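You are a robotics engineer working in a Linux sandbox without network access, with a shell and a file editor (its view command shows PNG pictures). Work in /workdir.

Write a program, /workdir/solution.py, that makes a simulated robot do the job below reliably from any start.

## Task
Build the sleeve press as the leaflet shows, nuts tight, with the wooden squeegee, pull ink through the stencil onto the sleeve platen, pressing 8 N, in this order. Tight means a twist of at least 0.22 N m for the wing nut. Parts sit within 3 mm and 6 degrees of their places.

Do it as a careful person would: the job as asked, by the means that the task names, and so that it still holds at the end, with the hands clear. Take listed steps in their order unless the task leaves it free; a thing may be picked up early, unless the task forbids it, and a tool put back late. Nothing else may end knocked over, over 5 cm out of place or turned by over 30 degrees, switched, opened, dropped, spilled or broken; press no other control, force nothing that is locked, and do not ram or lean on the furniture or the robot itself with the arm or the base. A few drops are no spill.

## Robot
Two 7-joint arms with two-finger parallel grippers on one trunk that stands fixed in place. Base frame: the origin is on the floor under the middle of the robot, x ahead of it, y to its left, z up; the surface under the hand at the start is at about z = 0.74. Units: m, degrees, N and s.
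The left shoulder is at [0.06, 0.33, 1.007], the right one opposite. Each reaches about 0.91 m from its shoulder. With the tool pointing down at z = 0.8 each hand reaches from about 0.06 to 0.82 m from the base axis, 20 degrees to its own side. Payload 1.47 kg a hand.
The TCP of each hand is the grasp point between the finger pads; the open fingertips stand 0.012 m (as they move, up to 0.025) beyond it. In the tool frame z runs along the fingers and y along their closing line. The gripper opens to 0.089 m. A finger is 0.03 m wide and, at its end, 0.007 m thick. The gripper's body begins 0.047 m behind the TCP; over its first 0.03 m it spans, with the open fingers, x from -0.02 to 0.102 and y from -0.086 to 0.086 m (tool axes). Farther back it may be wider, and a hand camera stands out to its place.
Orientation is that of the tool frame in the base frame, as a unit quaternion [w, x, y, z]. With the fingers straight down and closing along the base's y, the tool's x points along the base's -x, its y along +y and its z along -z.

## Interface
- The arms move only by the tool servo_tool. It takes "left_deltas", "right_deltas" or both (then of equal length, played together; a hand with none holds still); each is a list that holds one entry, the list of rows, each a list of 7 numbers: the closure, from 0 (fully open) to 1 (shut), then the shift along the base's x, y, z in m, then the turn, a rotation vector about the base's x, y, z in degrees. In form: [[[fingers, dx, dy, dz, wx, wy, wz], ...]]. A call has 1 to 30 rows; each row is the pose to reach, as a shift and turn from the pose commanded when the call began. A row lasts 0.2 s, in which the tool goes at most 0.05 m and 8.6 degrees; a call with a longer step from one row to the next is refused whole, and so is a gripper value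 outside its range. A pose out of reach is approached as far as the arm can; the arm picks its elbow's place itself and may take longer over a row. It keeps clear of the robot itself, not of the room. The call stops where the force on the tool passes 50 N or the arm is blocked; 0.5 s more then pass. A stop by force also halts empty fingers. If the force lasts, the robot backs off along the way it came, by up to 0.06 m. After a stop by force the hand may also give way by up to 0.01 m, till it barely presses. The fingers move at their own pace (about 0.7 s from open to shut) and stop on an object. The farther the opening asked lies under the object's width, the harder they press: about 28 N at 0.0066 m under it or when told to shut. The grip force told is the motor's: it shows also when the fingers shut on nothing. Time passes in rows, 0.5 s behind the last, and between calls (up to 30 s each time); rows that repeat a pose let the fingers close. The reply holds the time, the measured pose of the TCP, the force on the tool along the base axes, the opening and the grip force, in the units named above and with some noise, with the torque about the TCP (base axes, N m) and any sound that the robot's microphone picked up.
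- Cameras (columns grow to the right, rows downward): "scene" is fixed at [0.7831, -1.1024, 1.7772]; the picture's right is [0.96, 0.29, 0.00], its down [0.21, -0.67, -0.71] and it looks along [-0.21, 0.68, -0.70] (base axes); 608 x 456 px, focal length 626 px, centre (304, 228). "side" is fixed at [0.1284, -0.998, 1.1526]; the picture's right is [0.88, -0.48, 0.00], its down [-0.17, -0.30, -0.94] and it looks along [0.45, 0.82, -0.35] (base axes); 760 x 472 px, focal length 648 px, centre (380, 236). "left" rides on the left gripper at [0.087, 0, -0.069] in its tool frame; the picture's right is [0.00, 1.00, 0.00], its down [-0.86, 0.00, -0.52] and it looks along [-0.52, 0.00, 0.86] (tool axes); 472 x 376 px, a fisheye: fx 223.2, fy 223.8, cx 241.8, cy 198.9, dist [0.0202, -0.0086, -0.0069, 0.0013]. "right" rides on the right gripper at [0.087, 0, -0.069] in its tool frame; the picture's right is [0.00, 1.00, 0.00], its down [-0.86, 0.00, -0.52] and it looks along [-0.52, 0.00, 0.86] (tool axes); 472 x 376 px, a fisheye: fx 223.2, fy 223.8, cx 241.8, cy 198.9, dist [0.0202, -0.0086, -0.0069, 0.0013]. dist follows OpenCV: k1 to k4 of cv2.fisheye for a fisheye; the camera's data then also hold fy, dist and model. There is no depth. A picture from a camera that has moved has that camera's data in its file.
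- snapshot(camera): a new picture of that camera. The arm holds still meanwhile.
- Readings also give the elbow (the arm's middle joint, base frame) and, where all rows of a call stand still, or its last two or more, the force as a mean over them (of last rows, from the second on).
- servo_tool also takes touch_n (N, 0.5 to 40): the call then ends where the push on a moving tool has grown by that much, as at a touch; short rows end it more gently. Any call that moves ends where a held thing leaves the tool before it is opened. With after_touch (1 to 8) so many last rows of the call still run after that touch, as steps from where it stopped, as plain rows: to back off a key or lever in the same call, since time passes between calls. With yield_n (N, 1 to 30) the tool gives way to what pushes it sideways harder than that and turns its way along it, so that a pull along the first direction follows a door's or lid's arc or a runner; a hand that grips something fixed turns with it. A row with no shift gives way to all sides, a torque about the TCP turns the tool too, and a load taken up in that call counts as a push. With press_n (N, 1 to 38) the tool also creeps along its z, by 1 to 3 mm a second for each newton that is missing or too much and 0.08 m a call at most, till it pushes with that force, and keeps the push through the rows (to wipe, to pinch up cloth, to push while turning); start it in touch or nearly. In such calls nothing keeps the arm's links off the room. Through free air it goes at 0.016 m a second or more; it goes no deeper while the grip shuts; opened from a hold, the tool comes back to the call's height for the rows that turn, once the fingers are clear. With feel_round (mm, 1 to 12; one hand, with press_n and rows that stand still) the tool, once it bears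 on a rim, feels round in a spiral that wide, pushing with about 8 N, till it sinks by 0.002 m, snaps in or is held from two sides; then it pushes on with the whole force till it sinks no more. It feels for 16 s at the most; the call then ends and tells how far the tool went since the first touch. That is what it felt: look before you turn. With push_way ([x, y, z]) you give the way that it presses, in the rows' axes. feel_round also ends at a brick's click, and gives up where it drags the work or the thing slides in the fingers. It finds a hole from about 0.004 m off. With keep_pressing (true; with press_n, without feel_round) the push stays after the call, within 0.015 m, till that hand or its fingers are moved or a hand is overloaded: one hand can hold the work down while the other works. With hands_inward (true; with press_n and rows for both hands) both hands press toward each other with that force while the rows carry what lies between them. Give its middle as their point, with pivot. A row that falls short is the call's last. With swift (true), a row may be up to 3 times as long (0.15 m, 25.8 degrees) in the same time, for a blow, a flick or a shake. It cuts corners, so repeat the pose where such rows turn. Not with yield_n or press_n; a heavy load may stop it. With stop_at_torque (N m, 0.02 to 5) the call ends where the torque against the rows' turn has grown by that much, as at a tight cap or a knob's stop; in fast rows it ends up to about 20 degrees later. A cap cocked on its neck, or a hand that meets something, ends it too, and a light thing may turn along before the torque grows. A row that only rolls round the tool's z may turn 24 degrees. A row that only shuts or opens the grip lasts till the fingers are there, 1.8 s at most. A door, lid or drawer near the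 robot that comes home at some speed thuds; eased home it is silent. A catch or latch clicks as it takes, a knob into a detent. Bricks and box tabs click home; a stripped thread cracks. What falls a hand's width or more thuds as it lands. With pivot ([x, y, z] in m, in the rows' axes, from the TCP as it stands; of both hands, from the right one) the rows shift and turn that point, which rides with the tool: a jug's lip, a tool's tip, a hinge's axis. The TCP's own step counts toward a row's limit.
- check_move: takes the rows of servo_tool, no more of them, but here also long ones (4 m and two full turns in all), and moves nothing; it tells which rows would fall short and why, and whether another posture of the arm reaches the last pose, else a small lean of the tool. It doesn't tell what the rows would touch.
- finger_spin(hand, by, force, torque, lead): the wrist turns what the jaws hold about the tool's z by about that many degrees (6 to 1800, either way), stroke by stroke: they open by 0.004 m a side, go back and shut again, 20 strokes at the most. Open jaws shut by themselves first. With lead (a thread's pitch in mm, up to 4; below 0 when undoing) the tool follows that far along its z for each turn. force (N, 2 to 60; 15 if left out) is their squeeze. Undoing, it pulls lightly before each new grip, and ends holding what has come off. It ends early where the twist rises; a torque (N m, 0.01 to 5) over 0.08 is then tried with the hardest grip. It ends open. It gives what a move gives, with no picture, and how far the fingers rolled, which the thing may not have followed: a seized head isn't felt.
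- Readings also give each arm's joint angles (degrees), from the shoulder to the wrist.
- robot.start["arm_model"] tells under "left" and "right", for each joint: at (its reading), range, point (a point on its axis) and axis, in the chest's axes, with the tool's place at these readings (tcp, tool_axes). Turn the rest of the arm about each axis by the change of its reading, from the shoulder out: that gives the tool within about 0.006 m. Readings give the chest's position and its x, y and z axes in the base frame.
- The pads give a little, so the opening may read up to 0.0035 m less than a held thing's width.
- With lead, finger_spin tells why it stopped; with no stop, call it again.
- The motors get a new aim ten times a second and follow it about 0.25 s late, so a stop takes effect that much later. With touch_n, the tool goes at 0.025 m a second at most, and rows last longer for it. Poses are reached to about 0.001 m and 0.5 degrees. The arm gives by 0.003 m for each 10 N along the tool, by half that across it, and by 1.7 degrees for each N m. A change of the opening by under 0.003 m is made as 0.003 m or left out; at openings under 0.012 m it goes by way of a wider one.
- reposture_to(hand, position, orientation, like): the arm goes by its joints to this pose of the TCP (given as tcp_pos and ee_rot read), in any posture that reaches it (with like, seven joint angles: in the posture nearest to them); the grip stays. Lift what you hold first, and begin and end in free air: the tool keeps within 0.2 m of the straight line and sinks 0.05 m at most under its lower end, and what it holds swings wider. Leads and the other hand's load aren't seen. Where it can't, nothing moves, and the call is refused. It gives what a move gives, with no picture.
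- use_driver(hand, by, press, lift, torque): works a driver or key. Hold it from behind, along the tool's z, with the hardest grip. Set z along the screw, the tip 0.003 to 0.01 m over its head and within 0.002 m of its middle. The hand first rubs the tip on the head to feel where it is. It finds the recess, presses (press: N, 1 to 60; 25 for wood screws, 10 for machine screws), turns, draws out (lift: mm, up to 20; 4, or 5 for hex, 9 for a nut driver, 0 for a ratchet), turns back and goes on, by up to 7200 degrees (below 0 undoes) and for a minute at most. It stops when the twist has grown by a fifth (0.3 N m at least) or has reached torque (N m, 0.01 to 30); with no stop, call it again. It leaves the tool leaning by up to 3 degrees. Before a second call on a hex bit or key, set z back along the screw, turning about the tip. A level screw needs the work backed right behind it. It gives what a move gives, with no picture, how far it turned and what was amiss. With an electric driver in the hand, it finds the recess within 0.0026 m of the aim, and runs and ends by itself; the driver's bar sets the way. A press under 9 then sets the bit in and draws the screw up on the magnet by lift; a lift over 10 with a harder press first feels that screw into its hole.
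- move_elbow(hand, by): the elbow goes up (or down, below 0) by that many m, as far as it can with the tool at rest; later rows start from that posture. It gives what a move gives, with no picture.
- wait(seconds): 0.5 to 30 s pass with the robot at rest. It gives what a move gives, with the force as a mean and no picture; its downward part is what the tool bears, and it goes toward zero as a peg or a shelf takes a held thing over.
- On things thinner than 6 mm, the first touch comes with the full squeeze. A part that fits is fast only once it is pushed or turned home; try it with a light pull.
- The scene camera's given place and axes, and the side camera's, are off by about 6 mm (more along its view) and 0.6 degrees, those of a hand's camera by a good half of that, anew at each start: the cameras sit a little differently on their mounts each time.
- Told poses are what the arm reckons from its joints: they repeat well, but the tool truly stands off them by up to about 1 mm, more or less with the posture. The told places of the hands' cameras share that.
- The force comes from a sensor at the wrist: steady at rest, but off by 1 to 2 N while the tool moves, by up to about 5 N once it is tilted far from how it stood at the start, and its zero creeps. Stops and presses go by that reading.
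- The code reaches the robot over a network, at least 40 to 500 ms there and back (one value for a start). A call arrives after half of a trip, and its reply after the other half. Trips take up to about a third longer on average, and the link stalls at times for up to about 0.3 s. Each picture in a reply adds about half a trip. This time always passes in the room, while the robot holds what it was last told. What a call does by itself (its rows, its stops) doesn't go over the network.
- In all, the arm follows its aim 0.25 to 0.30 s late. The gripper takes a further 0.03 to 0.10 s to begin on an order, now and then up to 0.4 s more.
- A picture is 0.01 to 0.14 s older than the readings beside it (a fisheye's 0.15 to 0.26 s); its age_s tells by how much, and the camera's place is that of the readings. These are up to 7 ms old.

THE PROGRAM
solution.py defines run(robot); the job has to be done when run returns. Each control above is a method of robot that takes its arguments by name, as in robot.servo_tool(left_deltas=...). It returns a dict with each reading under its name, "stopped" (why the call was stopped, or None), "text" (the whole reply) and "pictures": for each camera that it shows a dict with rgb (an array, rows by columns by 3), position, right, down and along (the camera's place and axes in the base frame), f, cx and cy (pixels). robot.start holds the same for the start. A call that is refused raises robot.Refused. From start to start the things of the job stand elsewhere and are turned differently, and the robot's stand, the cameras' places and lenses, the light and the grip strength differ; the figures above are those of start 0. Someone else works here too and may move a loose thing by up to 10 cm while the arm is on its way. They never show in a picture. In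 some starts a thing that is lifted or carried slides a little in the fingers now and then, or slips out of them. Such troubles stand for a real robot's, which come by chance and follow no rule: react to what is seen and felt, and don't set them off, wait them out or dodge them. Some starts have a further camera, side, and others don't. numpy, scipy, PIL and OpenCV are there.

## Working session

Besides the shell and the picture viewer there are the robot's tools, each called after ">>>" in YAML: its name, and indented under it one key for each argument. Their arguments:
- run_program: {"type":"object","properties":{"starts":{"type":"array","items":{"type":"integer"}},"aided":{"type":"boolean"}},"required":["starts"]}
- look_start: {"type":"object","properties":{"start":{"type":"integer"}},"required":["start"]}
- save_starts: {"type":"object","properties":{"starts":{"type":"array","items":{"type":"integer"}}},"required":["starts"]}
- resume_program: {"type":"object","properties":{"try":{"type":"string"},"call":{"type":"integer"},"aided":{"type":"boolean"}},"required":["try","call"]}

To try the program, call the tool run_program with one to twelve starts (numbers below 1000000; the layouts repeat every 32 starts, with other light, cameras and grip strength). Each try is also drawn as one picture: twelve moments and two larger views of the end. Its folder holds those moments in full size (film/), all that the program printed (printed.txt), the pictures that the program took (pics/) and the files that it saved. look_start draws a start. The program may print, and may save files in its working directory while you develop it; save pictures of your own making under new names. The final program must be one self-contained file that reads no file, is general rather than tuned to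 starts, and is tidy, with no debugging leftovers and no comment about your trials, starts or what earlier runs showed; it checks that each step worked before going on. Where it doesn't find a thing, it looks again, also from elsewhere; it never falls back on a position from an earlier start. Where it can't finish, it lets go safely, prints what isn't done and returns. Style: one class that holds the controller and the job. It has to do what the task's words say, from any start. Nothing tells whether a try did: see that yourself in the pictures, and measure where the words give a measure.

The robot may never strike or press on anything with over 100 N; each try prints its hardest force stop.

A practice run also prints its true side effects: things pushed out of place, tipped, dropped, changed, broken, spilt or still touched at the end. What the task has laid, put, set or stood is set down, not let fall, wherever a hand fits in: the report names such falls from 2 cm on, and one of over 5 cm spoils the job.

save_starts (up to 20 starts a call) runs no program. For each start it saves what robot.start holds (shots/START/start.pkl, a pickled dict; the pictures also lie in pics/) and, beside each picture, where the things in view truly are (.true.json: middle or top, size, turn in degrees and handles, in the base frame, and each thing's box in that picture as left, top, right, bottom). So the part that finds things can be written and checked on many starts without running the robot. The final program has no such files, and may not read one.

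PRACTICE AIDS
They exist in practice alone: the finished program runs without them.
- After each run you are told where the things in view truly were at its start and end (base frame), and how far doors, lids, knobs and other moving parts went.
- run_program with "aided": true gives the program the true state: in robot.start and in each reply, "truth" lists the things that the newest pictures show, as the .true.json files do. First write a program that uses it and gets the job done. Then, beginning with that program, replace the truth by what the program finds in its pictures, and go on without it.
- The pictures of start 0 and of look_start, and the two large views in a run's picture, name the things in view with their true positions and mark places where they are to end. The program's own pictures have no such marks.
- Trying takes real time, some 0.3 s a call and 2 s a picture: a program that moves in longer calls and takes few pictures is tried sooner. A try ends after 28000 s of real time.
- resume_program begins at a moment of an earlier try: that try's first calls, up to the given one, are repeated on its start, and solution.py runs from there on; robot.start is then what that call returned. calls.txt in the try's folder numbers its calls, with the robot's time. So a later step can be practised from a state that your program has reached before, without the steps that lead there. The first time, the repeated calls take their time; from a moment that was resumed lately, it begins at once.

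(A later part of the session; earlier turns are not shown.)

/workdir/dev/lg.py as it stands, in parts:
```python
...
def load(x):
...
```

>>> run_program:
  starts: [390,391,393,395,396,398,400,402,408,409,410,414]
  aided: true

```text
start 390: the program ran to its end; ended at 1576 s after 906 calls; force stops 0; side effects: none; picture: runs/030_start390/film.png
truly, at the start (base frame, m): rail spacer middle [0.325, -0.002, 0.749], turned -87.0 degrees; rail washer middle [0.581, -0.305, 0.762], turned -90.0 degrees; rail spacer middle [0.373, -0.369, 0.761], turned 151.0 degrees; rail washer middle [0.581, -0.361, 0.762], turned -90.0 degrees; register rail middle [0.646, -0.245, 0.762], turned -90.0 degrees; platen riser middle [0.503, -0.233, 0.761], turned -90.0 degrees; sleeve platen middle [0.521, -0.148, 0.758], turned -90.0 degrees; sleeve screen middle [0.565, 0.415, 0.769], turned -90.0 degrees; wing nut middle [0.361, -0.205, 0.76], turned 164.0 degrees; screen pad middle [0.42, 0.5, 0.767], turned -131.0 degrees; wing nut middle [0.522, -0.384, 0.76], turned -97.0 degrees; screen pad middle [0.395, 0.355, 0.767], turned 75.0 degrees; register fork middle [0.346, 0.472, 0.757], turned -47.0 degrees; wooden squeegee middle [0.441, 0.278, 0.789], turned 169.0 degrees; press base middle [0.521, 0.06, 0.783], turned -90.0 degrees; press board middle [0.521, 0.06, 0.755], turned -90.0 degrees
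truly, at the end (base frame, m): rail spacer middle [0.624, 0.165, 0.779], turned 42.0 degrees; rail washer middle [0.625, -0.046, 0.802], turned -92.0 degrees; rail spacer middle [0.624, -0.046, 0.779], turned 154.0 degrees; rail washer middle [0.625, 0.164, 0.801], turned -37.0 degrees; register rail middle [0.625, 0.06, 0.798], turned 90.0 degrees; platen riser middle [0.515, 0.059, 0.779], turned -90.0 degrees; sleeve platen middle [0.515, 0.059, 0.793], turned -90.0 degrees; sleeve screen middle [0.524, 0.059, 0.809], turned -90.0 degrees; wing nut middle [0.624, -0.046, 0.813], turned -118.0 degrees; screen pad middle [0.411, 0.115, 0.792], turned 148.0 degrees; wing nut middle [0.625, 0.164, 0.813], turned 73.0 degrees; screen pad middle [0.411, 0.005, 0.792], turned -126.0 degrees; register fork middle [0.625, 0.06, 0.812], turned -91.0 degrees; wooden squeegee middle [0.441, 0.278, 0.789], turned 169.0 degrees; red t-shirt middle [0.56, -0.637, 0.766], its own corners (two of the hem, then the upper outer ends) [[0.552, -0.655, 0.741], [0.611, -0.621, 0.741], [0.647, -0.599, 0.745], [0.487, -0.703, 0.741]], the middle of its top edge [0.675, -0.637, 0.741], 24% lying open
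fitting a spacer: it is not where it was
fitting a washer: the grip missed
wing nut tightened with 0.45 N m
wing nut tightened with 0.41 N m
stroke pulled with 7.5 N; 91% of the print shows
Done.
t=1576 calls=906 pics=176 cpu=73 mem=268

start 391: the program ran to its end; ended at 1590 s after 975 calls; force stops 0; side effects: none; picture: runs/030_start391/film.png
truly, at the start (base frame, m): rail spacer middle [0.55, -0.368, 0.761], turned -176.0 degrees; rail washer middle [0.631, -0.305, 0.762], turned -90.0 degrees; rail spacer middle [0.408, -0.057, 0.761], turned -86.0 degrees; rail washer middle [0.631, -0.361, 0.762], turned -90.0 degrees; register rail middle [0.696, -0.245, 0.762], turned -90.0 degrees; platen riser middle [0.459, -0.281, 0.761], turned -116.0 degrees; sleeve platen middle [0.571, -0.148, 0.758], turned -90.0 degrees; sleeve screen middle [0.615, 0.415, 0.769], turned -90.0 degrees; wing nut middle [0.578, -0.293, 0.76], turned -179.0 degrees; screen pad middle [0.411, -0.01, 0.767], turned 5.0 degrees; wing nut middle [0.409, -0.171, 0.76], turned -2.0 degrees; screen pad middle [0.453, 0.374, 0.767], turned -55.0 degrees; register fork middle [0.393, 0.323, 0.748], turned -91.0 degrees; wooden squeegee middle [0.561, 0.258, 0.789], turned 87.0 degrees; press base middle [0.571, 0.06, 0.783], turned -90.0 degrees; press board middle [0.571, 0.06, 0.755], turned -90.0 degrees
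truly, at the end (base frame, m): rail spacer middle [0.676, 0.165, 0.779], turned -161.0 degrees; rail washer middle [0.677, -0.045, 0.802], turned -89.0 degrees; rail spacer middle [0.676, -0.045, 0.779], turned -73.0 degrees; rail washer middle [0.676, 0.166, 0.802], turned -68.0 degrees; register rail middle [0.676, 0.06, 0.798], turned -90.0 degrees; platen riser middle [0.568, 0.061, 0.779], turned -90.0 degrees; sleeve platen middle [0.566, 0.061, 0.793], turned -90.0 degrees; sleeve screen middle [0.576, 0.06, 0.809], turned -90.0 degrees; wing nut middle [0.676, 0.165, 0.813], turned -127.0 degrees; screen pad middle [0.462, 0.005, 0.792], turned -59.0 degrees; wing nut middle [0.676, -0.045, 0.813], turned 59.0 degrees; screen pad middle [0.462, 0.115, 0.792], turned -79.0 degrees; register fork middle [0.676, 0.06, 0.812], turned 90.0 degrees; wooden squeegee middle [0.562, 0.258, 0.789], turned 87.0 degrees
fitting a rail: the hand does not get there
wing nut tightened with 0.50 N m
wing nut tightened with 0.63 N m
fitting a fork: the hand does not get there
stroke pulled with 7.5 N; 100% of the print shows
Done.
t=1590 calls=975 pics=177 cpu=69 mem=270

start 393: the program ran to its end; ended at 1454 s after 840 calls; force stops 0; side effects: none; picture: runs/030_start393/film.png
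truly, at the start (base frame, m): rail spacer middle [0.375, -0.327, 0.761], turned 94.0 degrees; rail washer middle [0.581, -0.305, 0.762], turned -90.0 degrees; rail spacer middle [0.406, -0.13, 0.761], turned -76.0 degrees; rail washer middle [0.581, -0.361, 0.762], turned -90.0 degrees; register rail middle [0.646, -0.245, 0.762], turned -90.0 degrees; platen riser middle [0.489, -0.247, 0.761], turned -110.0 degrees; sleeve platen middle [0.521, -0.148, 0.758], turned -90.0 degrees; sleeve screen middle [0.565, 0.415, 0.769], turned -90.0 degrees; wing nut middle [0.419, -0.342, 0.76], turned 111.0 degrees; screen pad middle [0.359, 0.041, 0.767], turned -166.0 degrees; wing nut middle [0.387, -0.267, 0.76], turned 29.0 degrees; screen pad middle [0.504, 0.241, 0.767], turned 147.0 degrees; register fork middle [0.401, 0.392, 0.76], turned -143.0 degrees; wooden squeegee middle [0.363, 0.289, 0.789], turned -140.0 degrees; press base middle [0.521, 0.06, 0.783], turned -90.0 degrees; press board middle [0.521, 0.06, 0.755], turned -90.0 degrees
truly, at the end (base frame, m): rail spacer middle [0.626, 0.165, 0.779], turned 63.0 degrees; rail washer middle [0.626, -0.046, 0.802], turned -89.0 degrees; rail spacer middle [0.626, -0.046, 0.779], turned -89.0 degrees; rail washer middle [0.626, 0.165, 0.801], turned -64.0 degrees; register rail middle [0.626, 0.06, 0.798], turned 90.0 degrees; platen riser middle [0.517, 0.06, 0.779], turned -90.0 degrees; sleeve platen middle [0.517, 0.059, 0.793], turned -90.0 degrees; sleeve screen middle [0.526, 0.059, 0.809], turned -90.0 degrees; wing nut middle [0.626, 0.165, 0.813], turned 73.0 degrees; screen pad middle [0.412, 0.005, 0.792], turned -144.0 degrees; wing nut middle [0.626, -0.045, 0.813], turned 54.0 degrees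; screen pad middle [0.412, 0.115, 0.792], turned 71.0 degrees; register fork middle [0.626, 0.06, 0.812], turned 90.0 degrees; wooden squeegee middle [0.364, 0.288, 0.789], turned -140.0 degrees; red t-shirt middle [0.56, -0.637, 0.766], its own corners (two of the hem, then the upper outer ends) [[0.552, -0.655, 0.741], [0.611, -0.621, 0.741], [0.647, -0.599, 0.745], [0.487, -0.703, 0.741]], the middle of its top edge [0.675, -0.637, 0.741], 24% lying open
fitting a rail: something is in the way of the fingers
wing nut tightened with 0.67 N m
wing nut tightened with 0.42 N m
printing: it is not where it was
stroke pulled with 8.0 N; 100% of the print shows
Done.
t=1454 calls=840 pics=155 cpu=53 mem=269

start 395: the program ran to its end; ended at 1516 s after 856 calls; force stops 0; side effects: none; picture: runs/030_start395/film.png
truly, at the start (base frame, m): rail spacer middle [0.67, -0.306, 0.749], turned 86.0 degrees; rail washer middle [0.531, -0.305, 0.762], turned -90.0 degrees; rail spacer middle [0.314, -0.004, 0.761], turned 89.0 degrees; rail washer middle [0.531, -0.361, 0.762], turned -90.0 degrees; register rail middle [0.596, -0.245, 0.762], turned -90.0 degrees; platen riser middle [0.502, -0.26, 0.761], turned 88.0 degrees; sleeve platen middle [0.471, -0.148, 0.758], turned -90.0 degrees; sleeve screen middle [0.515, 0.415, 0.769], turned -90.0 degrees; wing nut middle [0.417, -0.333, 0.76], turned 85.0 degrees; screen pad middle [0.306, 0.393, 0.767], turned -107.0 degrees; wing nut middle [0.379, -0.299, 0.76], turned 105.0 degrees; screen pad middle [0.428, 0.3, 0.767], turned 145.0 degrees; register fork middle [0.441, 0.233, 0.76], turned 18.0 degrees; wooden squeegee middle [0.31, 0.249, 0.789], turned -53.0 degrees; press base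 middle [0.471, 0.06, 0.783], turned -90.0 degrees; press board middle [0.471, 0.06, 0.755], turned -90.0 degrees
truly, at the end (base frame, m): rail spacer middle [0.576, 0.165, 0.779], turned 129.0 degrees; rail washer middle [0.575, -0.045, 0.801], turned -86.0 degrees; rail spacer middle [0.576, -0.045, 0.779], turned 84.0 degrees; rail washer middle [0.576, 0.165, 0.801], turned -84.0 degrees; register rail middle [0.576, 0.06, 0.798], turned -90.0 degrees; platen riser middle [0.467, 0.06, 0.779], turned 90.0 degrees; sleeve platen middle [0.466, 0.06, 0.793], turned -90.0 degrees; sleeve screen middle [0.475, 0.06, 0.809], turned -90.0 degrees; wing nut middle [0.576, 0.165, 0.813], turned 75.0 degrees; screen pad middle [0.362, 0.115, 0.792], turned 93.0 degrees; wing nut middle [0.575, -0.045, 0.813], turned -17.0 degrees; screen pad middle [0.361, 0.005, 0.792], turned 66.0 degrees; register fork middle [0.576, 0.06, 0.811], turned 90.0 degrees; wooden squeegee middle [0.31, 0.249, 0.789], turned -52.0 degrees; red t-shirt middle [0.51, -0.637, 0.766], its own corners (two of the hem, then the upper outer ends) [[0.503, -0.655, 0.741], [0.561, -0.621, 0.741], [0.597, -0.599, 0.745], [0.437, -0.703, 0.741]], the middle of its top edge [0.625, -0.636, 0.741], 24% lying open
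fitting a spacer: there is no room for the fingers
fitting a spacer: it is not where it was
wing nut tightened with 0.43 N m
wing nut tightened with 0.41 N m
stroke pulled with 7.8 N; 98% of the print shows
Done.
t=1516 calls=856 pics=161 cpu=67 mem=270

start 396: the program ran to its end; ended at 1593 s after 871 calls; force stops 0; side effects: none; picture: runs/030_start396/film.png
truly, at the start (base frame, m): rail spacer middle [0.466, -0.464, 0.761], turned 90.0 degrees; rail washer middle [0.581, -0.405, 0.762], turned -90.0 degrees; rail spacer middle [0.431, -0.4, 0.761], turned 157.0 degrees; rail washer middle [0.581, -0.461, 0.762], turned -90.0 degrees; register rail middle [0.646, -0.345, 0.762], turned -90.0 degrees; platen riser middle [0.521, -0.337, 0.761], turned -90.0 degrees; sleeve platen middle [0.521, -0.248, 0.758], turned -90.0 degrees; sleeve screen middle [0.565, 0.315, 0.769], turned -90.0 degrees; wing nut middle [0.498, -0.378, 0.76], turned 10.0 degrees; screen pad middle [0.357, 0.097, 0.767], turned 18.0 degrees; wing nut middle [0.371, -0.408, 0.76], turned -157.0 degrees; screen pad middle [0.46, 0.178, 0.767], turned 68.0 degrees; register fork middle [0.377, 0.306, 0.76], turned -96.0 degrees; wooden squeegee middle [0.371, 0.387, 0.789], turned -16.0 degrees; press base middle [0.521, -0.04, 0.783], turned -90.0 degrees; press board middle [0.521, -0.04, 0.755], turned -90.0 degrees
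truly, at the end (base frame, m): rail spacer middle [0.625, 0.065, 0.779], turned 120.0 degrees; rail washer middle [0.626, -0.145, 0.802], turned -91.0 degrees; rail spacer middle [0.626, -0.146, 0.779], turned 151.0 degrees; rail washer middle [0.626, 0.064, 0.802], turned -123.0 degrees; register rail middle [0.626, -0.039, 0.798], turned -90.0 degrees; platen riser middle [0.521, -0.337, 0.761], turned -90.0 degrees; sleeve platen middle [0.521, -0.248, 0.758], turned -90.0 degrees; sleeve screen middle [0.565, 0.315, 0.769], turned -90.0 degrees; wing nut middle [0.625, -0.145, 0.813], turned -125.0 degrees; screen pad middle [0.36, 0.098, 0.767], turned 18.0 degrees; wing nut middle [0.626, 0.065, 0.813], turned -167.0 degrees; screen pad middle [0.46, 0.178, 0.767], turned 158.0 degrees; register fork middle [0.597, 0.011, 0.781], turned -90.0 degrees; wooden squeegee middle [0.371, 0.387, 0.789], turned -16.0 degrees
fitting a rail: something is in the way of the fingers
wing nut tightened with 0.60 N m
fitting a nut: stopped in row 5 (left hand): the held thing left the tool; the commanded pose is now the measured one
wing nut tightened with 0.45 N m
fitting a fork: stopped in row 8 (left hand): the held thing left the tool; the commanded pose is now the measured one
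fitting a fork: there is no room for the fingers
fitting a fork: there is no room for the fingers
fitting a fork: there is no room for the fingers
fitting a fork: there is no room for the fingers
fitting a fork: something is in the way
fitting a fork: something is in the way
fitting a fork: it is not to be seen
fitting a fork: something is in the way
Not done: fitting a fork, fitting a riser, fitting a platen, fitting a pad, fitting a pad, fitting a screen, printing, putting the squeegee back.
t=1593 calls=871 pics=210 cpu=96 mem=270

start 398: the program ran to its end; ended at 1524 s after 908 calls; force stops 0; side effects: none; picture: runs/030_start398/film.png
truly, at the start (base frame, m): rail spacer middle [0.587, -0.268, 0.761], turned 126.0 degrees; rail washer middle [0.631, -0.255, 0.762], turned -90.0 degrees; rail spacer middle [0.455, -0.205, 0.761], turned -179.0 degrees; rail washer middle [0.631, -0.311, 0.762], turned -90.0 degrees; register rail middle [0.696, -0.195, 0.762], turned -90.0 degrees; platen riser middle [0.512, -0.208, 0.761], turned -10.0 degrees; sleeve platen middle [0.571, -0.098, 0.758], turned -90.0 degrees; sleeve screen middle [0.615, 0.465, 0.769], turned -90.0 degrees; wing nut middle [0.441, -0.319, 0.76], turned 28.0 degrees; screen pad middle [0.463, 0.476, 0.767], turned 116.0 degrees; wing nut middle [0.397, -0.189, 0.75], turned 3.0 degrees; screen pad middle [0.515, 0.307, 0.767], turned 145.0 degrees; register fork middle [0.462, 0.411, 0.76], turned -127.0 degrees; wooden squeegee middle [0.611, 0.32, 0.789], turned -90.0 degrees; press base middle [0.571, 0.11, 0.783], turned -90.0 degrees; press board middle [0.571, 0.11, 0.755], turned -90.0 degrees
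truly, at the end (base frame, m): rail spacer middle [0.677, 0.005, 0.779], turned 121.0 degrees; rail washer middle [0.677, 0.005, 0.802], turned -85.0 degrees; rail spacer middle [0.677, 0.215, 0.779], turned -170.0 degrees; rail washer middle [0.677, 0.215, 0.802], turned -51.0 degrees; register rail middle [0.677, 0.111, 0.798], turned -90.0 degrees; platen riser middle [0.567, 0.11, 0.779], turned -91.0 degrees; sleeve platen middle [0.567, 0.11, 0.793], turned -90.0 degrees; sleeve screen middle [0.576, 0.11, 0.809], turned -90.0 degrees; wing nut middle [0.676, 0.005, 0.813], turned 61.0 degrees; screen pad middle [0.462, 0.165, 0.792], turned 124.0 degrees; wing nut middle [0.676, 0.215, 0.813], turned 96.0 degrees; screen pad middle [0.462, 0.055, 0.792], turned -101.0 degrees; register fork middle [0.677, 0.111, 0.812], turned 90.0 degrees; wooden squeegee middle [0.612, 0.32, 0.789], turned -90.0 degrees; red t-shirt middle [0.61, -0.587, 0.766], its own corners (two of the hem, then the upper outer ends) [[0.602, -0.605, 0.741], [0.661, -0.571, 0.741], [0.697, -0.549, 0.745], [0.537, -0.653, 0.741]], the middle of its top edge [0.725, -0.587, 0.741], 24% lying open
wing nut tightened with 0.43 N m
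wing nut tightened with 0.46 N m
stroke pulled with 8.4 N; 100% of the print shows
Done.
t=1524 calls=908 pics=155 cpu=55 mem=269

start 400: the program ran to its end; ended at 578 s after 345 calls; force stops 0; side effects: pressed on the robot itself with the arm or base; picture: runs/030_start400/film.png
truly, at the start (base frame, m): rail spacer middle [0.472, -0.088, 0.761], turned -100.0 degrees; rail washer middle [0.581, -0.255, 0.762], turned -90.0 degrees; rail spacer middle [0.579, -0.195, 0.761], turned 58.0 degrees; rail washer middle [0.581, -0.311, 0.762], turned -90.0 degrees; register rail middle [0.646, -0.195, 0.762], turned -90.0 degrees; platen riser middle [0.503, -0.258, 0.761], turned 150.0 degrees; sleeve platen middle [0.347, 0.131, 0.755], turned 0.0 degrees; sleeve screen middle [0.565, 0.465, 0.769], turned -90.0 degrees; wing nut middle [0.361, -0.121, 0.76], turned -24.0 degrees; screen pad middle [0.408, 0.553, 0.767], turned 15.0 degrees; wing nut middle [0.422, -0.315, 0.76], turned -19.0 degrees; screen pad middle [0.356, 0.384, 0.767], turned -53.0 degrees; register fork middle [0.365, 0.453, 0.76], turned 20.0 degrees; wooden squeegee middle [0.484, 0.332, 0.789], turned -20.0 degrees; press base middle [0.521, 0.11, 0.783], turned -90.0 degrees; press board middle [0.521, 0.11, 0.755], turned -90.0 degrees
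truly, at the end (base frame, m): rail spacer middle [0.626, 0.005, 0.779], turned -111.0 degrees; rail washer middle [0.626, 0.005, 0.801], turned -88.0 degrees; rail spacer middle [0.626, 0.215, 0.779], turned 66.0 degrees; rail washer middle [0.626, 0.214, 0.802], turned -70.0 degrees; register rail middle [0.625, 0.111, 0.798], turned -90.0 degrees; platen riser middle [0.503, -0.258, 0.761], turned 150.0 degrees; sleeve platen middle [0.347, 0.131, 0.755], turned 0.0 degrees; sleeve screen middle [0.565, 0.465, 0.769], turned -90.0 degrees; wing nut middle [0.42, -0.137, 0.762], turned 130.0 degrees; screen pad middle [0.41, 0.555, 0.767], turned 55.0 degrees; wing nut middle [0.424, -0.316, 0.76], turned -19.0 degrees; screen pad middle [0.358, 0.382, 0.767], turned -58.0 degrees; register fork middle [0.365, 0.453, 0.76], turned 20.0 degrees; wooden squeegee middle [0.484, 0.332, 0.789], turned -20.0 degrees; press base middle [0.521, 0.11, 0.783], turned -90.0 degrees; press board middle [0.521, 0.11, 0.755], turned -90.0 degrees
fitting a nut: stopped in row 5 (right hand): the held thing left the tool; the commanded pose is now the measured one
fitting a nut: stopped in row 1 (left hand): the held thing left the tool; the commanded pose is now the measured one
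fitting a nut: stopped in row 12 (left hand): the arm was blocked (hand on the other arm); the commanded pose is now the measured one
fitting a nut: stopped in row 1 (left hand): the arm was blocked (arm near the robot's body); the commanded pose is now the measured one
fitting a nut: stopped in row 1 (left hand): the arm was blocked (arm near the robot's body); the commanded pose is now the measured one
fitting a nut: stopped in row 1 (left hand): the arm was blocked (arm near the robot's body); the commanded pose is now the measured one
fitting a nut: stopped in row 1 (left hand): the arm was blocked (arm near the robot's body); the commanded pose is now the measured one
looking round: stopped in row 1 (left hand): the arm was blocked (arm near the robot's body); the commanded pose is now the measured one
fitting a nut: stopped in row 1 (left hand): the arm was blocked (arm near the robot's body); the commanded pose is now the measured one
fitting a nut: stopped in row 1 (left hand): the arm was blocked (arm near the robot's body); the commanded pose is now the measured one
Not done: fitting a nut, fitting a nut, fitting a fork, fitting a riser, fitting a platen, fitting a pad, fitting a pad, fitting a screen, printing, putting the squeegee back.
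t=578 calls=345 pics=83 cpu=45 mem=269

start 402: the program ran to its end; ended at 1756 s after 884 calls; force stops 0; side effects: none; picture: runs/030_start402/film.png
truly, at the start (base frame, m): rail spacer middle [0.284, -0.29, 0.761], turned 168.0 degrees; rail washer middle [0.481, -0.305, 0.762], turned -90.0 degrees; rail spacer middle [0.258, 0.036, 0.761], turned 75.0 degrees; rail washer middle [0.481, -0.361, 0.762], turned -90.0 degrees; register rail middle [0.546, -0.245, 0.762], turned -90.0 degrees; platen riser middle [0.334, -0.397, 0.759], turned -103.0 degrees; sleeve platen middle [0.388, -0.195, 0.758], turned -22.0 degrees; sleeve screen middle [0.465, 0.415, 0.769], turned -90.0 degrees; wing nut middle [0.285, -0.239, 0.76], turned 66.0 degrees; screen pad middle [0.405, 0.308, 0.767], turned -55.0 degrees; wing nut middle [0.366, -0.319, 0.76], turned 99.0 degrees; screen pad middle [0.3, 0.387, 0.767], turned -123.0 degrees; register fork middle [0.23, 0.189, 0.751], turned 75.0 degrees; wooden squeegee middle [0.357, 0.263, 0.789], turned 98.0 degrees; press base middle [0.421, 0.06, 0.783], turned -90.0 degrees; press board middle [0.421, 0.06, 0.755], turned -90.0 degrees
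truly, at the end (base frame, m): rail spacer middle [0.526, 0.165, 0.779], turned -162.0 degrees; rail washer middle [0.526, -0.044, 0.801], turned -94.0 degrees; rail spacer middle [0.525, -0.044, 0.779], turned 81.0 degrees; rail washer middle [0.526, 0.165, 0.802], turned -89.0 degrees; register rail middle [0.526, 0.061, 0.798], turned -90.0 degrees; platen riser middle [0.416, 0.06, 0.779], turned -89.0 degrees; sleeve platen middle [0.416, 0.061, 0.793], turned -90.0 degrees; sleeve screen middle [0.425, 0.06, 0.809], turned -90.0 degrees; wing nut middle [0.525, -0.045, 0.813], turned -28.0 degrees; screen pad middle [0.311, 0.115, 0.792], turned -29.0 degrees; wing nut middle [0.525, 0.165, 0.813], turned 59.0 degrees; screen pad middle [0.311, 0.005, 0.792], turned -76.0 degrees; register fork middle [0.526, 0.061, 0.812], turned 90.0 degrees; wooden squeegee middle [0.358, 0.264, 0.789], turned 98.0 degrees; red t-shirt middle [0.46, -0.637, 0.766], its own corners (two of the hem, then the upper outer ends) [[0.453, -0.655, 0.741], [0.511, -0.621, 0.741], [0.547, -0.599, 0.745], [0.387, -0.703, 0.741]], the middle of its top edge [0.575, -0.636, 0.741], 24% lying open
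fitting a spacer: the grip missed
wing nut tightened with 0.52 N m
wing nut tightened with 0.47 N m
fitting a pad: there is no room for the fingers
fitting a pad: there is no room for the fingers
stroke pulled with 9.4 N; 99% of the print shows
Done.
t=1756 calls=884 pics=156 cpu=64 mem=270

start 408: the program ran to its end; ended at 1842 s after 1100 calls; force stops 0; side effects: none; picture: runs/030_start408/film.png
truly, at the start (base frame, m): rail spacer middle [0.581, -0.462, 0.749], turned 179.0 degrees; rail washer middle [0.631, -0.355, 0.762], turned -90.0 degrees; rail spacer middle [0.483, -0.417, 0.761], turned -22.0 degrees; rail washer middle [0.631, -0.411, 0.762], turned -90.0 degrees; register rail middle [0.696, -0.295, 0.762], turned -90.0 degrees; platen riser middle [0.431, -0.304, 0.761], turned 0.0 degrees; sleeve platen middle [0.571, -0.198, 0.758], turned -90.0 degrees; sleeve screen middle [0.615, 0.365, 0.769], turned -90.0 degrees; wing nut middle [0.411, -0.399, 0.76], turned -73.0 degrees; screen pad middle [0.371, -0.05, 0.755], turned -148.0 degrees; wing nut middle [0.579, -0.283, 0.76], turned 36.0 degrees; screen pad middle [0.384, 0.293, 0.761], turned 160.0 degrees; register fork middle [0.407, 0.457, 0.757], turned -15.0 degrees; wooden squeegee middle [0.557, 0.221, 0.789], turned 53.0 degrees; press base middle [0.571, 0.01, 0.783], turned -90.0 degrees; press board middle [0.571, 0.01, 0.755], turned -90.0 degrees
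truly, at the end (base frame, m): rail spacer middle [0.675, 0.116, 0.779], turned 106.0 degrees; rail washer middle [0.675, -0.093, 0.802], turned -89.0 degrees; rail spacer middle [0.676, -0.094, 0.779], turned -23.0 degrees; rail washer middle [0.676, 0.116, 0.801], turned 7.0 degrees; register rail middle [0.675, 0.01, 0.798], turned -90.0 degrees; platen riser middle [0.566, 0.011, 0.779], turned -90.0 degrees; sleeve platen middle [0.565, 0.011, 0.793], turned -90.0 degrees; sleeve screen middle [0.576, 0.011, 0.809], turned -90.0 degrees; wing nut middle [0.675, 0.116, 0.813], turned 162.0 degrees; screen pad middle [0.461, 0.066, 0.792], turned 177.0 degrees; wing nut middle [0.675, -0.094, 0.813], turned -120.0 degrees; screen pad middle [0.461, -0.044, 0.792], turned 149.0 degrees; register fork middle [0.675, 0.01, 0.812], turned 90.0 degrees; wooden squeegee middle [0.59, 0.291, 0.782], turned -150.0 degrees
fitting a nut: stopped in row 5 (right hand): the held thing left the tool; the commanded pose is now the measured one
wing nut tightened with 0.47 N m
wing nut tightened with 0.42 N m
printing: stopped in row 6 (left hand): the held thing left the tool; the commanded pose is now the measured one
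printing: it is not where it was
printing: it is not to be seen
printing: it is not where it was
printing: it is not where it was
printing: it is not where it was
printing: it is not where it was
printing: it is not where it was
printing: it is not where it was
Not done: printing, putting the squeegee back.
t=1842 calls=1100 pics=274 cpu=96 mem=270

start 409: the program ran to its end; ended at 966 s after 419 calls; force stops 0; side effects: none; picture: runs/030_start409/film.png
truly, at the start (base frame, m): rail spacer middle [0.451, -0.128, 0.761], turned 39.0 degrees; rail washer middle [0.631, -0.305, 0.762], turned -90.0 degrees; rail spacer middle [0.548, -0.359, 0.761], turned 153.0 degrees; rail washer middle [0.631, -0.361, 0.762], turned -90.0 degrees; register rail middle [0.696, -0.245, 0.762], turned -90.0 degrees; platen riser middle [0.553, -0.269, 0.761], turned 139.0 degrees; sleeve platen middle [0.571, -0.148, 0.758], turned -90.0 degrees; sleeve screen middle [0.615, 0.415, 0.769], turned -90.0 degrees; wing nut middle [0.428, -0.274, 0.76], turned 161.0 degrees; screen pad middle [0.447, 0.234, 0.767], turned 17.0 degrees; wing nut middle [0.474, -0.368, 0.76], turned -102.0 degrees; screen pad middle [0.529, 0.274, 0.767], turned -55.0 degrees; register fork middle [0.389, 0.429, 0.748], turned 92.0 degrees; wooden squeegee middle [0.611, 0.27, 0.789], turned -90.0 degrees; press base middle [0.571, 0.06, 0.783], turned -90.0 degrees; press board middle [0.571, 0.06, 0.755], turned -90.0 degrees
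truly, at the end (base frame, m): rail spacer middle [0.675, -0.045, 0.779], turned 44.0 degrees; rail washer middle [0.676, -0.045, 0.801], turned -88.0 degrees; rail spacer middle [0.675, 0.165, 0.779], turned -166.0 degrees; rail washer middle [0.675, 0.165, 0.801], turned -66.0 degrees; register rail middle [0.676, 0.059, 0.798], turned -90.0 degrees; platen riser middle [0.553, -0.269, 0.761], turned 139.0 degrees; sleeve platen middle [0.571, -0.148, 0.758], turned -90.0 degrees; sleeve screen middle [0.615, 0.415, 0.769], turned -90.0 degrees; wing nut middle [0.431, -0.274, 0.76], turned 161.0 degrees; screen pad middle [0.448, 0.237, 0.767], turned 68.0 degrees; wing nut middle [0.475, -0.365, 0.76], turned -102.0 degrees; screen pad middle [0.53, 0.274, 0.767], turned 9.0 degrees; register fork middle [0.389, 0.429, 0.748], turned 92.0 degrees; wooden squeegee middle [0.611, 0.27, 0.789], turned -90.0 degrees
fitting a washer: stopped in row 10 (left hand): the held thing left the tool; the commanded pose is now the measured one
fitting a washer: it is not where it was
fitting a washer: it is not where it was
fitting a washer: it is not where it was
fitting a washer: it is not where it was
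fitting a washer: it is not where it was
fitting a washer: it is not where it was
fitting a washer: it is not where it was
fitting a washer: it is not where it was
Not done: fitting a washer, fitting a nut, fitting a nut, fitting a fork, fitting a riser, fitting a platen, fitting a pad, fitting a pad, fitting a screen, printing, putting the squeegee back.
t=966 calls=419 pics=140 cpu=122 mem=270

start 410: the program ran to its end; ended at 1877 s after 980 calls; force stops 0; side effects: none; picture: runs/030_start410/film.png
truly, at the start (base frame, m): rail spacer middle [0.495, -0.432, 0.761], turned 110.0 degrees; rail washer middle [0.631, -0.355, 0.762], turned -90.0 degrees; rail spacer middle [0.451, -0.434, 0.761], turned -95.0 degrees; rail washer middle [0.631, -0.411, 0.762], turned -90.0 degrees; register rail middle [0.696, -0.295, 0.762], turned -90.0 degrees; platen riser middle [0.571, -0.287, 0.761], turned -90.0 degrees; sleeve platen middle [0.536, -0.214, 0.758], turned 90.0 degrees; sleeve screen middle [0.615, 0.365, 0.769], turned -90.0 degrees; wing nut middle [0.566, -0.437, 0.76], turned 24.0 degrees; screen pad middle [0.519, 0.261, 0.767], turned -14.0 degrees; wing nut middle [0.547, -0.376, 0.76], turned -15.0 degrees; screen pad middle [0.429, 0.307, 0.767], turned -138.0 degrees; register fork middle [0.416, 0.367, 0.76], turned -99.0 degrees; wooden squeegee middle [0.522, 0.467, 0.777], turned -1.0 degrees; press base middle [0.571, 0.01, 0.783], turned -90.0 degrees; press board middle [0.571, 0.01, 0.755], turned -90.0 degrees
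truly, at the end (base frame, m): rail spacer middle [0.676, -0.095, 0.779], turned 113.0 degrees; rail washer middle [0.676, -0.094, 0.802], turned -89.0 degrees; rail spacer middle [0.676, 0.116, 0.779], turned -95.0 degrees; rail washer middle [0.675, 0.115, 0.801], turned 27.0 degrees; register rail middle [0.675, 0.01, 0.798], turned -90.0 degrees; platen riser middle [0.567, 0.011, 0.779], turned -90.0 degrees; sleeve platen middle [0.566, 0.01, 0.793], turned 90.0 degrees; sleeve screen middle [0.574, 0.01, 0.809], turned -90.0 degrees; wing nut middle [0.675, 0.115, 0.813], turned 150.0 degrees; screen pad middle [0.461, -0.045, 0.792], turned -129.0 degrees; wing nut middle [0.675, -0.095, 0.813], turned -124.0 degrees; screen pad middle [0.461, 0.065, 0.792], turned -120.0 degrees; register fork middle [0.675, 0.01, 0.812], turned 90.0 degrees; wooden squeegee middle [0.462, 0.579, 0.751], turned 48.0 degrees
wing nut tightened with 0.63 N m
wing nut tightened with 0.59 N m
printing: it is not where it was
printing: stopped in row 6 (left hand): the held thing left the tool; the commanded pose is now the measured one
printing: the grip missed
printing: the grip missed
printing: the grip missed
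printing: the grip missed
printing: the grip missed
printing: the grip missed
printing: the grip missed
Not done: printing, putting the squeegee back.
t=1877 calls=980 pics=207 cpu=75 mem=269

start 414: the program ran to its end; ended at 1505 s after 860 calls; force stops 0; side effects: none; picture: runs/030_start414/film.png
truly, at the start (base frame, m): rail spacer middle [0.365, -0.318, 0.761], turned 133.0 degrees; rail washer middle [0.581, -0.355, 0.762], turned -90.0 degrees; rail spacer middle [0.543, -0.348, 0.761], turned -41.0 degrees; rail washer middle [0.581, -0.411, 0.762], turned -90.0 degrees; register rail middle [0.646, -0.295, 0.762], turned -90.0 degrees; platen riser middle [0.521, -0.287, 0.761], turned -90.0 degrees; sleeve platen middle [0.521, -0.198, 0.758], turned -90.0 degrees; sleeve screen middle [0.565, 0.365, 0.769], turned -90.0 degrees; wing nut middle [0.391, -0.432, 0.758], turned 126.0 degrees; screen pad middle [0.354, -0.056, 0.767], turned -169.0 degrees; wing nut middle [0.462, -0.408, 0.76], turned 131.0 degrees; screen pad middle [0.357, 0.432, 0.767], turned 177.0 degrees; register fork middle [0.475, 0.185, 0.76], turned -20.0 degrees; wooden squeegee middle [0.369, 0.19, 0.789], turned 0.0 degrees; press base middle [0.521, 0.01, 0.783], turned -90.0 degrees; press board middle [0.521, 0.01, 0.755], turned -90.0 degrees
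truly, at the end (base frame, m): rail spacer middle [0.624, -0.094, 0.779], turned 132.0 degrees; rail washer middle [0.625, -0.095, 0.802], turned -93.0 degrees; register rail middle [0.624, 0.01, 0.798], turned -90.0 degrees; platen riser middle [0.516, 0.012, 0.779], turned -91.0 degrees; sleeve platen middle [0.516, 0.012, 0.793], turned -90.0 degrees; sleeve screen middle [0.525, 0.011, 0.809], turned -90.0 degrees; wing nut middle [0.625, 0.115, 0.813], turned 55.0 degrees; screen pad middle [0.411, 0.067, 0.792], turned -140.0 degrees; wing nut middle [0.624, -0.095, 0.813], turned -121.0 degrees; screen pad middle [0.41, -0.043, 0.792], turned -146.0 degrees; register fork middle [0.624, 0.01, 0.812], turned -90.0 degrees; wooden squeegee middle [0.368, 0.188, 0.789], turned 1.0 degrees; red t-shirt middle [0.56, -0.687, 0.766], its own corners (two of the hem, then the upper outer ends) [[0.553, -0.705, 0.741], [0.611, -0.671, 0.741], [0.647, -0.649, 0.745], [0.487, -0.753, 0.741]], the middle of its top edge [0.675, -0.686, 0.741], 24% lying open
wing nut tightened with 0.50 N m
wing nut tightened with 0.62 N m
fitting a pad: there is no room for the fingers
stroke pulled with 8.0 N; 100% of the print shows
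Done.
t=1505 calls=860 pics=150 cpu=62 mem=270
```

```bash
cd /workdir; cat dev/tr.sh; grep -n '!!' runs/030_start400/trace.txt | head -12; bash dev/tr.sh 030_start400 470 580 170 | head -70
```

```text
# tr.sh run from to : compact trace
awk -v a=$2 -v b=$3 '$1>=a && $1<=b' /workdir/runs/$1/trace.txt | grep -v "= find\|= sight_base\| find \|= inspect\| plan [a-z]*<" | sed 's/-> None //; s/cpu[0-9.]*//; s/\[ */[/g; s/  */ /g' | cut -c1-${4:-140}
168: 478.8 #282  !! pick stopped in row 5 (right hand): the held thing left the tool; the commanded pose is now the measured one
186: 526.9 #310   !! descend stopped in row 1 (left hand): the held thing left the tool; the commanded pose is now the measured one
187: 526.9 #310  !! set_down stopped in row 1 (left hand): the held thing left the tool; the commanded pose is now the measured one
192: 534.0 #314   !! inspect stopped in row 12 (left hand): the arm was blocked (hand on the other arm); the commanded pose is now the measured one
193: 534.0 #314  !! find stopped in row 12 (left hand): the arm was blocked (hand on the other arm); the commanded pose is now the measured one
209: 572.5 #338   !! inspect stopped in row 1 (left hand): the arm was blocked (arm near the robot's body); the commanded pose is now the measured on
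210: 572.5 #338  !! find stopped in row 1 (left hand): the arm was blocked (arm near the robot's body); the commanded pose is now the measured on
214: 573.2 #339   !! inspect stopped in row 1 (left hand): the arm was blocked (arm near the robot's body); the commanded pose is now the measured on
215: 573.2 #339  !! find stopped in row 1 (left hand): the arm was blocked (arm near the robot's body); the commanded pose is now the measured on
219: 573.9 #340   !! inspect stopped in row 1 (left hand): the arm was blocked (arm near the robot's body); the commanded pose is now the measured on
220: 573.9 #340  !! find stopped in row 1 (left hand): the arm was blocked (arm near the robot's body); the commanded pose is now the measured on
224: 574.6 #341   !! inspect stopped in row 1 (left hand): the arm was blocked (arm near the robot's body); the commanded pose is now the measured on
 474.2 #279 = descend <-115.5 -223.7 4.3|0> 9 -> 1.4 F [0.2 0.3 0.3] M-0.01 w46.7 <-114.6 -223.7 5.7|0>
 477.1 #281 = grip 28 F [0.3 0.3 -0.1] M-0.01 w36.9 <-114.5 -223.6 6.8|0>
 478.8 #282 !! pick stopped in row 5 (right hand): the held thing left the tool; the commanded pose is now the measured one
 480.1 #283 = grip 47 F [-0.1 -0.1 -0.1] M0.00 w47.1 <-115.3 -223.7 61.3|0>
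 481.8 #284 untangle
 481.8 #284 inspect nut<-124.3 -210.1 43.7|89> t89
 489.1 #290 locate nut ['<-122.4 -219.5 -6.4|63> 0.87+0.62']
 489.1 #290 inspect nut<-122.4 -219.5 -6.4|63> t117
 496.2 #296 locate nut ['<-122.8 -220.2 -6.5|64> 0.90+0.64']
 500.2 #298 = plan -> plan(grasp(left w38 l-26 g1) stage><-117.9 -254.0 5.3|69> c5.8) F [0.1 0.2 -0.5] M0.00 w88.5 
 500.2 #298 pick nut<-122.8 -220.2 -6.5|64> t116 grasp(left w38 l-26 g1)
 507.1 #302 refine pick moved [-0.8 1.1 -0.8] turn [-0. -0. -0.4] sup 0.53 vs wing nut [-0.4 0.5 0.2] t119
 515.4 #305 = descend <-115.1 -228.7 8.6|26> 9 -> 0.6 F [0.4 0.7 0.7] M0.02 w46.7 <-115.4 -229.7 9.2|26>
 517.5 #307 = grip 28 F [0. 0.4 0.6] M0.00 w38.0 <-115.2 -229.5 10.5|26>
 519.6 #308 set_down <-117.9 -254.0 5.3|69>
 526.9 #310 !! descend stopped in row 1 (left hand): the held thing left the tool; the commanded pose is now the measured one
 526.9 #310 !! set_down stopped in row 1 (left hand): the held thing left the tool; the commanded pose is now the measured one
 528.2 #311 = grip 47 F [-1.6 -0.2 -1. ] M-0.13 w46.7 <-118.7 -254.6 59.9|69>
 530.1 #312 untangle
 530.1 #312 inspect nut<-103.3 -242.5 48.1|21> t21
 534.0 #314 !! inspect stopped in row 12 (left hand): the arm was blocked (hand on the other arm); the commanded pose is now the measured one
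 534.0 #314 untangle
 534.0 #314 survey
 560.7 #335 refine <genexpr> moved [0.3 0.8 0. ] turn [0. -0. 0.3] sup 0.61 vs press base [0.3 1.3 -0. ] t0
 560.7 #335 refine <genexpr> moved [1.3 7.3 0. ] turn [0. -0. 0.4] sup 0.61 vs press base [0.3 1.3 -0. ] t0
 560.7 #335 take_stock [8]
 560.7 #335 locate screen []
 560.7 #335 locate platen ['<-174.0 22.0 -19.4|20> 0.92+0.79', '<-211.1 -269.1 -30.0|0> 0.16+0.24', '<-250.4 -149.3 -30.0|0> 0.05+0.26']
 560.7 #335 locate squeegee ['<-35.4 223.2 -18.0|0> 0.58+0.73', '<-9.0 -424.9 -18.0|0> 0.00+0.22']
 560.7 #335 locate riser ['<-19.3 -369.3 -18.0|0> 0.97+0.68']
 560.7 #335 locate pad ['<-146.0 287.5 -3.0|90> 1.00+0.89', '<-173.3 -531.1 -15.0|90> 0.07+0.17']
 560.7 #335 locate fork []
 560.7 #335 locate nut ['<-95.7 -417.6 -9.9|89> 0.87+0.62', '<-102.8 -246.9 -17.6|3> 0.74+0.45', '<-155.3 238.4 2.1|1> 0.35+0.47']
 560.7 #335 inspect nut<-102.8 -246.9 -17.6|3> t3
 572.5 #338 !! inspect stopped in row 1 (left hand): the arm was blocked (arm near the robot's body); the commanded pose is now the measured on
 572.5 #338 untangle
 572.5 #338 inspect nut<-102.8 -246.9 -17.6|3> t3
 573.2 #339 !! inspect stopped in row 1 (left hand): the arm was blocked (arm near the robot's body); the commanded pose is now the measured on
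 573.2 #339 untangle
 573.2 #339 inspect nut<-102.8 -246.9 -17.6|3> t3
 573.9 #340 !! inspect stopped in row 1 (left hand): the arm was blocked (arm near the robot's body); the commanded pose is now the measured on
 573.9 #340 untangle
 573.9 #340 inspect nut<-102.8 -246.9 -17.6|3> t3
 574.6 #341 !! inspect stopped in row 1 (left hand): the arm was blocked (arm near the robot's body); the commanded pose is now the measured on
 574.6 #341 untangle
 574.6 #341 survey
 575.3 #342 !! survey stopped in row 1 (left hand): the arm was blocked (arm near the robot's body); the commanded pose is now the measured on
 575.3 #342 inspect nut<-102.8 -246.9 -17.6|3> t3
 576.0 #343 !! inspect stopped in row 1 (left hand): the arm was blocked (arm near the robot's body); the commanded pose is now the measured on
 576.0 #343 untangle
 576.0 #343 inspect nut<-102.8 -246.9 -17.6|3> t3
 576.7 #344 !! inspect stopped in row 1 (left hand): the arm was blocked (arm near the robot's body); the commanded pose is now the measured on
 576.7 #344 untangle
```

View /workdir/runs/030_start400/film.png

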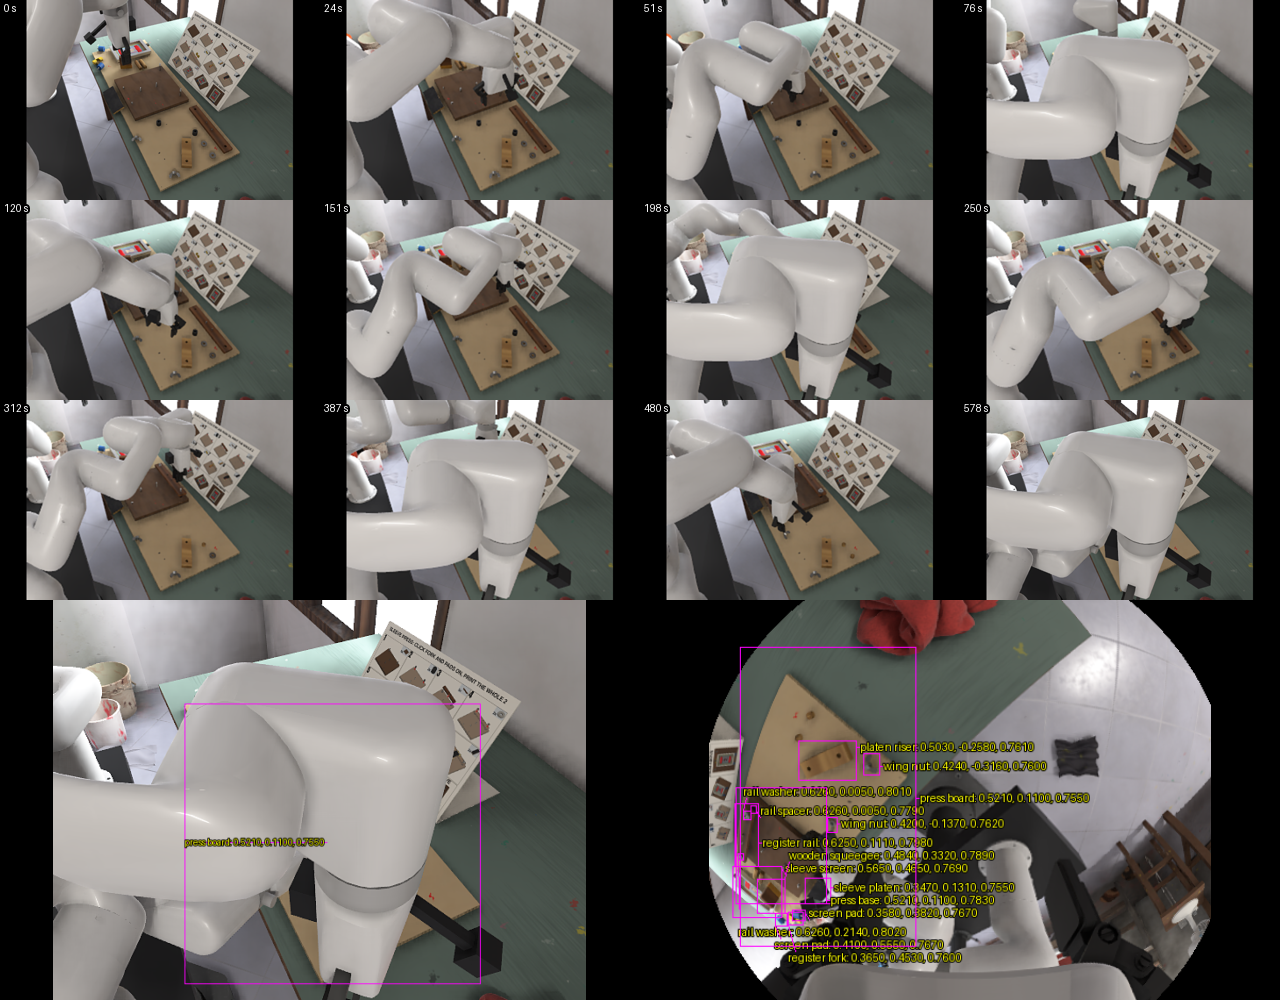

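```bash
cd /workdir/dev && cat lg.py | head -50; python - <<'E'
import lg, numpy as np
L=lg.load('030_start400')
for e in L:
    if 307<=e['n']<=339 and e['m'] not in('after',):
        r=e['r']
        if 'left_tcp_pos' in r:
            k=e['k']; h=[x for x in k if 'deltas' in x]
            print(e['n'],e['m'][:5],h and h[0][0], 'L',np.round(np.array(r['left_tcp_pos'])*1e3).astype(int),np.round(r['left_joint angles']).astype(int),np.round(np.array(r['left_elbow'])*1e3).astype(int),'R',np.round(np.array(r['right_tcp_pos'])*1e3).astype(int), (r.get('stopped') or '')[:50])
E
```

```text
from mk import *
import json
def rundir(x): return '/workdir/runs/'+x if os.path.isdir('/workdir/runs/'+x) else sorted(glob.glob(f'/workdir/runs/{x}*'))[-1]
def load(x):
    r=rundir(x); L=[]
    with open(r+'/log.pkl','rb') as f:
        while True:
            try: L.append(pickle.load(f))
            except Exception: break
    st={}
    for l in L:
        if 'r' in l and l['m']!='check_move': st={**st,**l['r']}; l['r']=st
    return r,L
def picture(r,k):
    f=[f for f in sorted(glob.glob(r+'/pics/*.png'),key=lambda f:int(os.path.basename(f).split('_')[0])) if not os.path.basename(f).startswith('000')][k-1]
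    p=json.load(open(f[:-3]+'json')); p['rgb']=cv2.imread(f)[...,::-1].copy(); return p
def after(L,n): return [l for l in L if l['m']=='after' and l['n']<=n][-1]
def viewat(r,L,n):
    l=[l for l in L if l['n']==n and l['m']=='snapshot'][0]; h=l['k']['camera']; a=[x for x in L if x['m']=='after' and x['k']=='get_bearings']
    return mkview(dict(pic=picture(r,l['pic']),tag=n,r=l['r'],cam=h),a[0]['mount'][h] if a else np.eye(4))
def snaps(L,a,b): return [l['n'] for l in L if l['m']=='snapshot' and a<=l['n']<=b]
def show(L,a,b):
    for l in L:
        if a<=l['n']<=b and l['m']=='servo_tool':
            h=[k for k in l['k'] if k.endswith('deltas')][0][:-7]; r=l['r']; T=toolpose(r,h); B=after(L,max(l['n'],60))['base']; rows=np.array(l['k'][h+'_deltas'][0])
            print(l['n'],'%.1f'%r['time'],h[0],len(rows),'d',(rows[-1,1:4]*1e3).round(1),'at',apply(inv(B),T[:3,3]).round(1),'tw%.0f'%twist_of(T[:3,:3]),'F',r[h+'_contact_force'],'M',r[h+'_moment'],'w%.1f'%(r[h+'_width']*1e3),'q7 %.0f'%r[h+'_joint angles'][6],(r['stopped'] or '')[:45],[s for s in('thud','snap','click','crack') if s in r['text']])
def joints(L,a,b):
    for l in L:
        if a<=l['n']<=b and l['m']=='servo_tool':
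            h=[k for k in l['k'] if k.endswith('deltas')][0][:-7]; r=l['r']; T=toolpose(r,h); rows=np.array(l['k'][h+'_deltas'][0])
            print(l['n'],h[0],len(rows),'d',(rows[-1,1:4]*1e3).round().astype(int),'%.0f'%rows[-1,6],'at',T[:3,3].round().astype(int),'tw%.0f l%.0f'%(twist_of(T[:3,:3]),180-tilt_of(T)),'q',np.round(r[h+'_joint angles']).astype(int).tolist(),'e',np.round(np.array(r[h+'_elbow'])*1e3).astype(int).tolist(),(r['stopped'] or '')[30:70],'OUT' if 'out of reach' in r['text'] else '')Traceback (most recent call last):
  File "<stdin>", line 4, in <module>
TypeError: string indices must be integers, not 'str'
```

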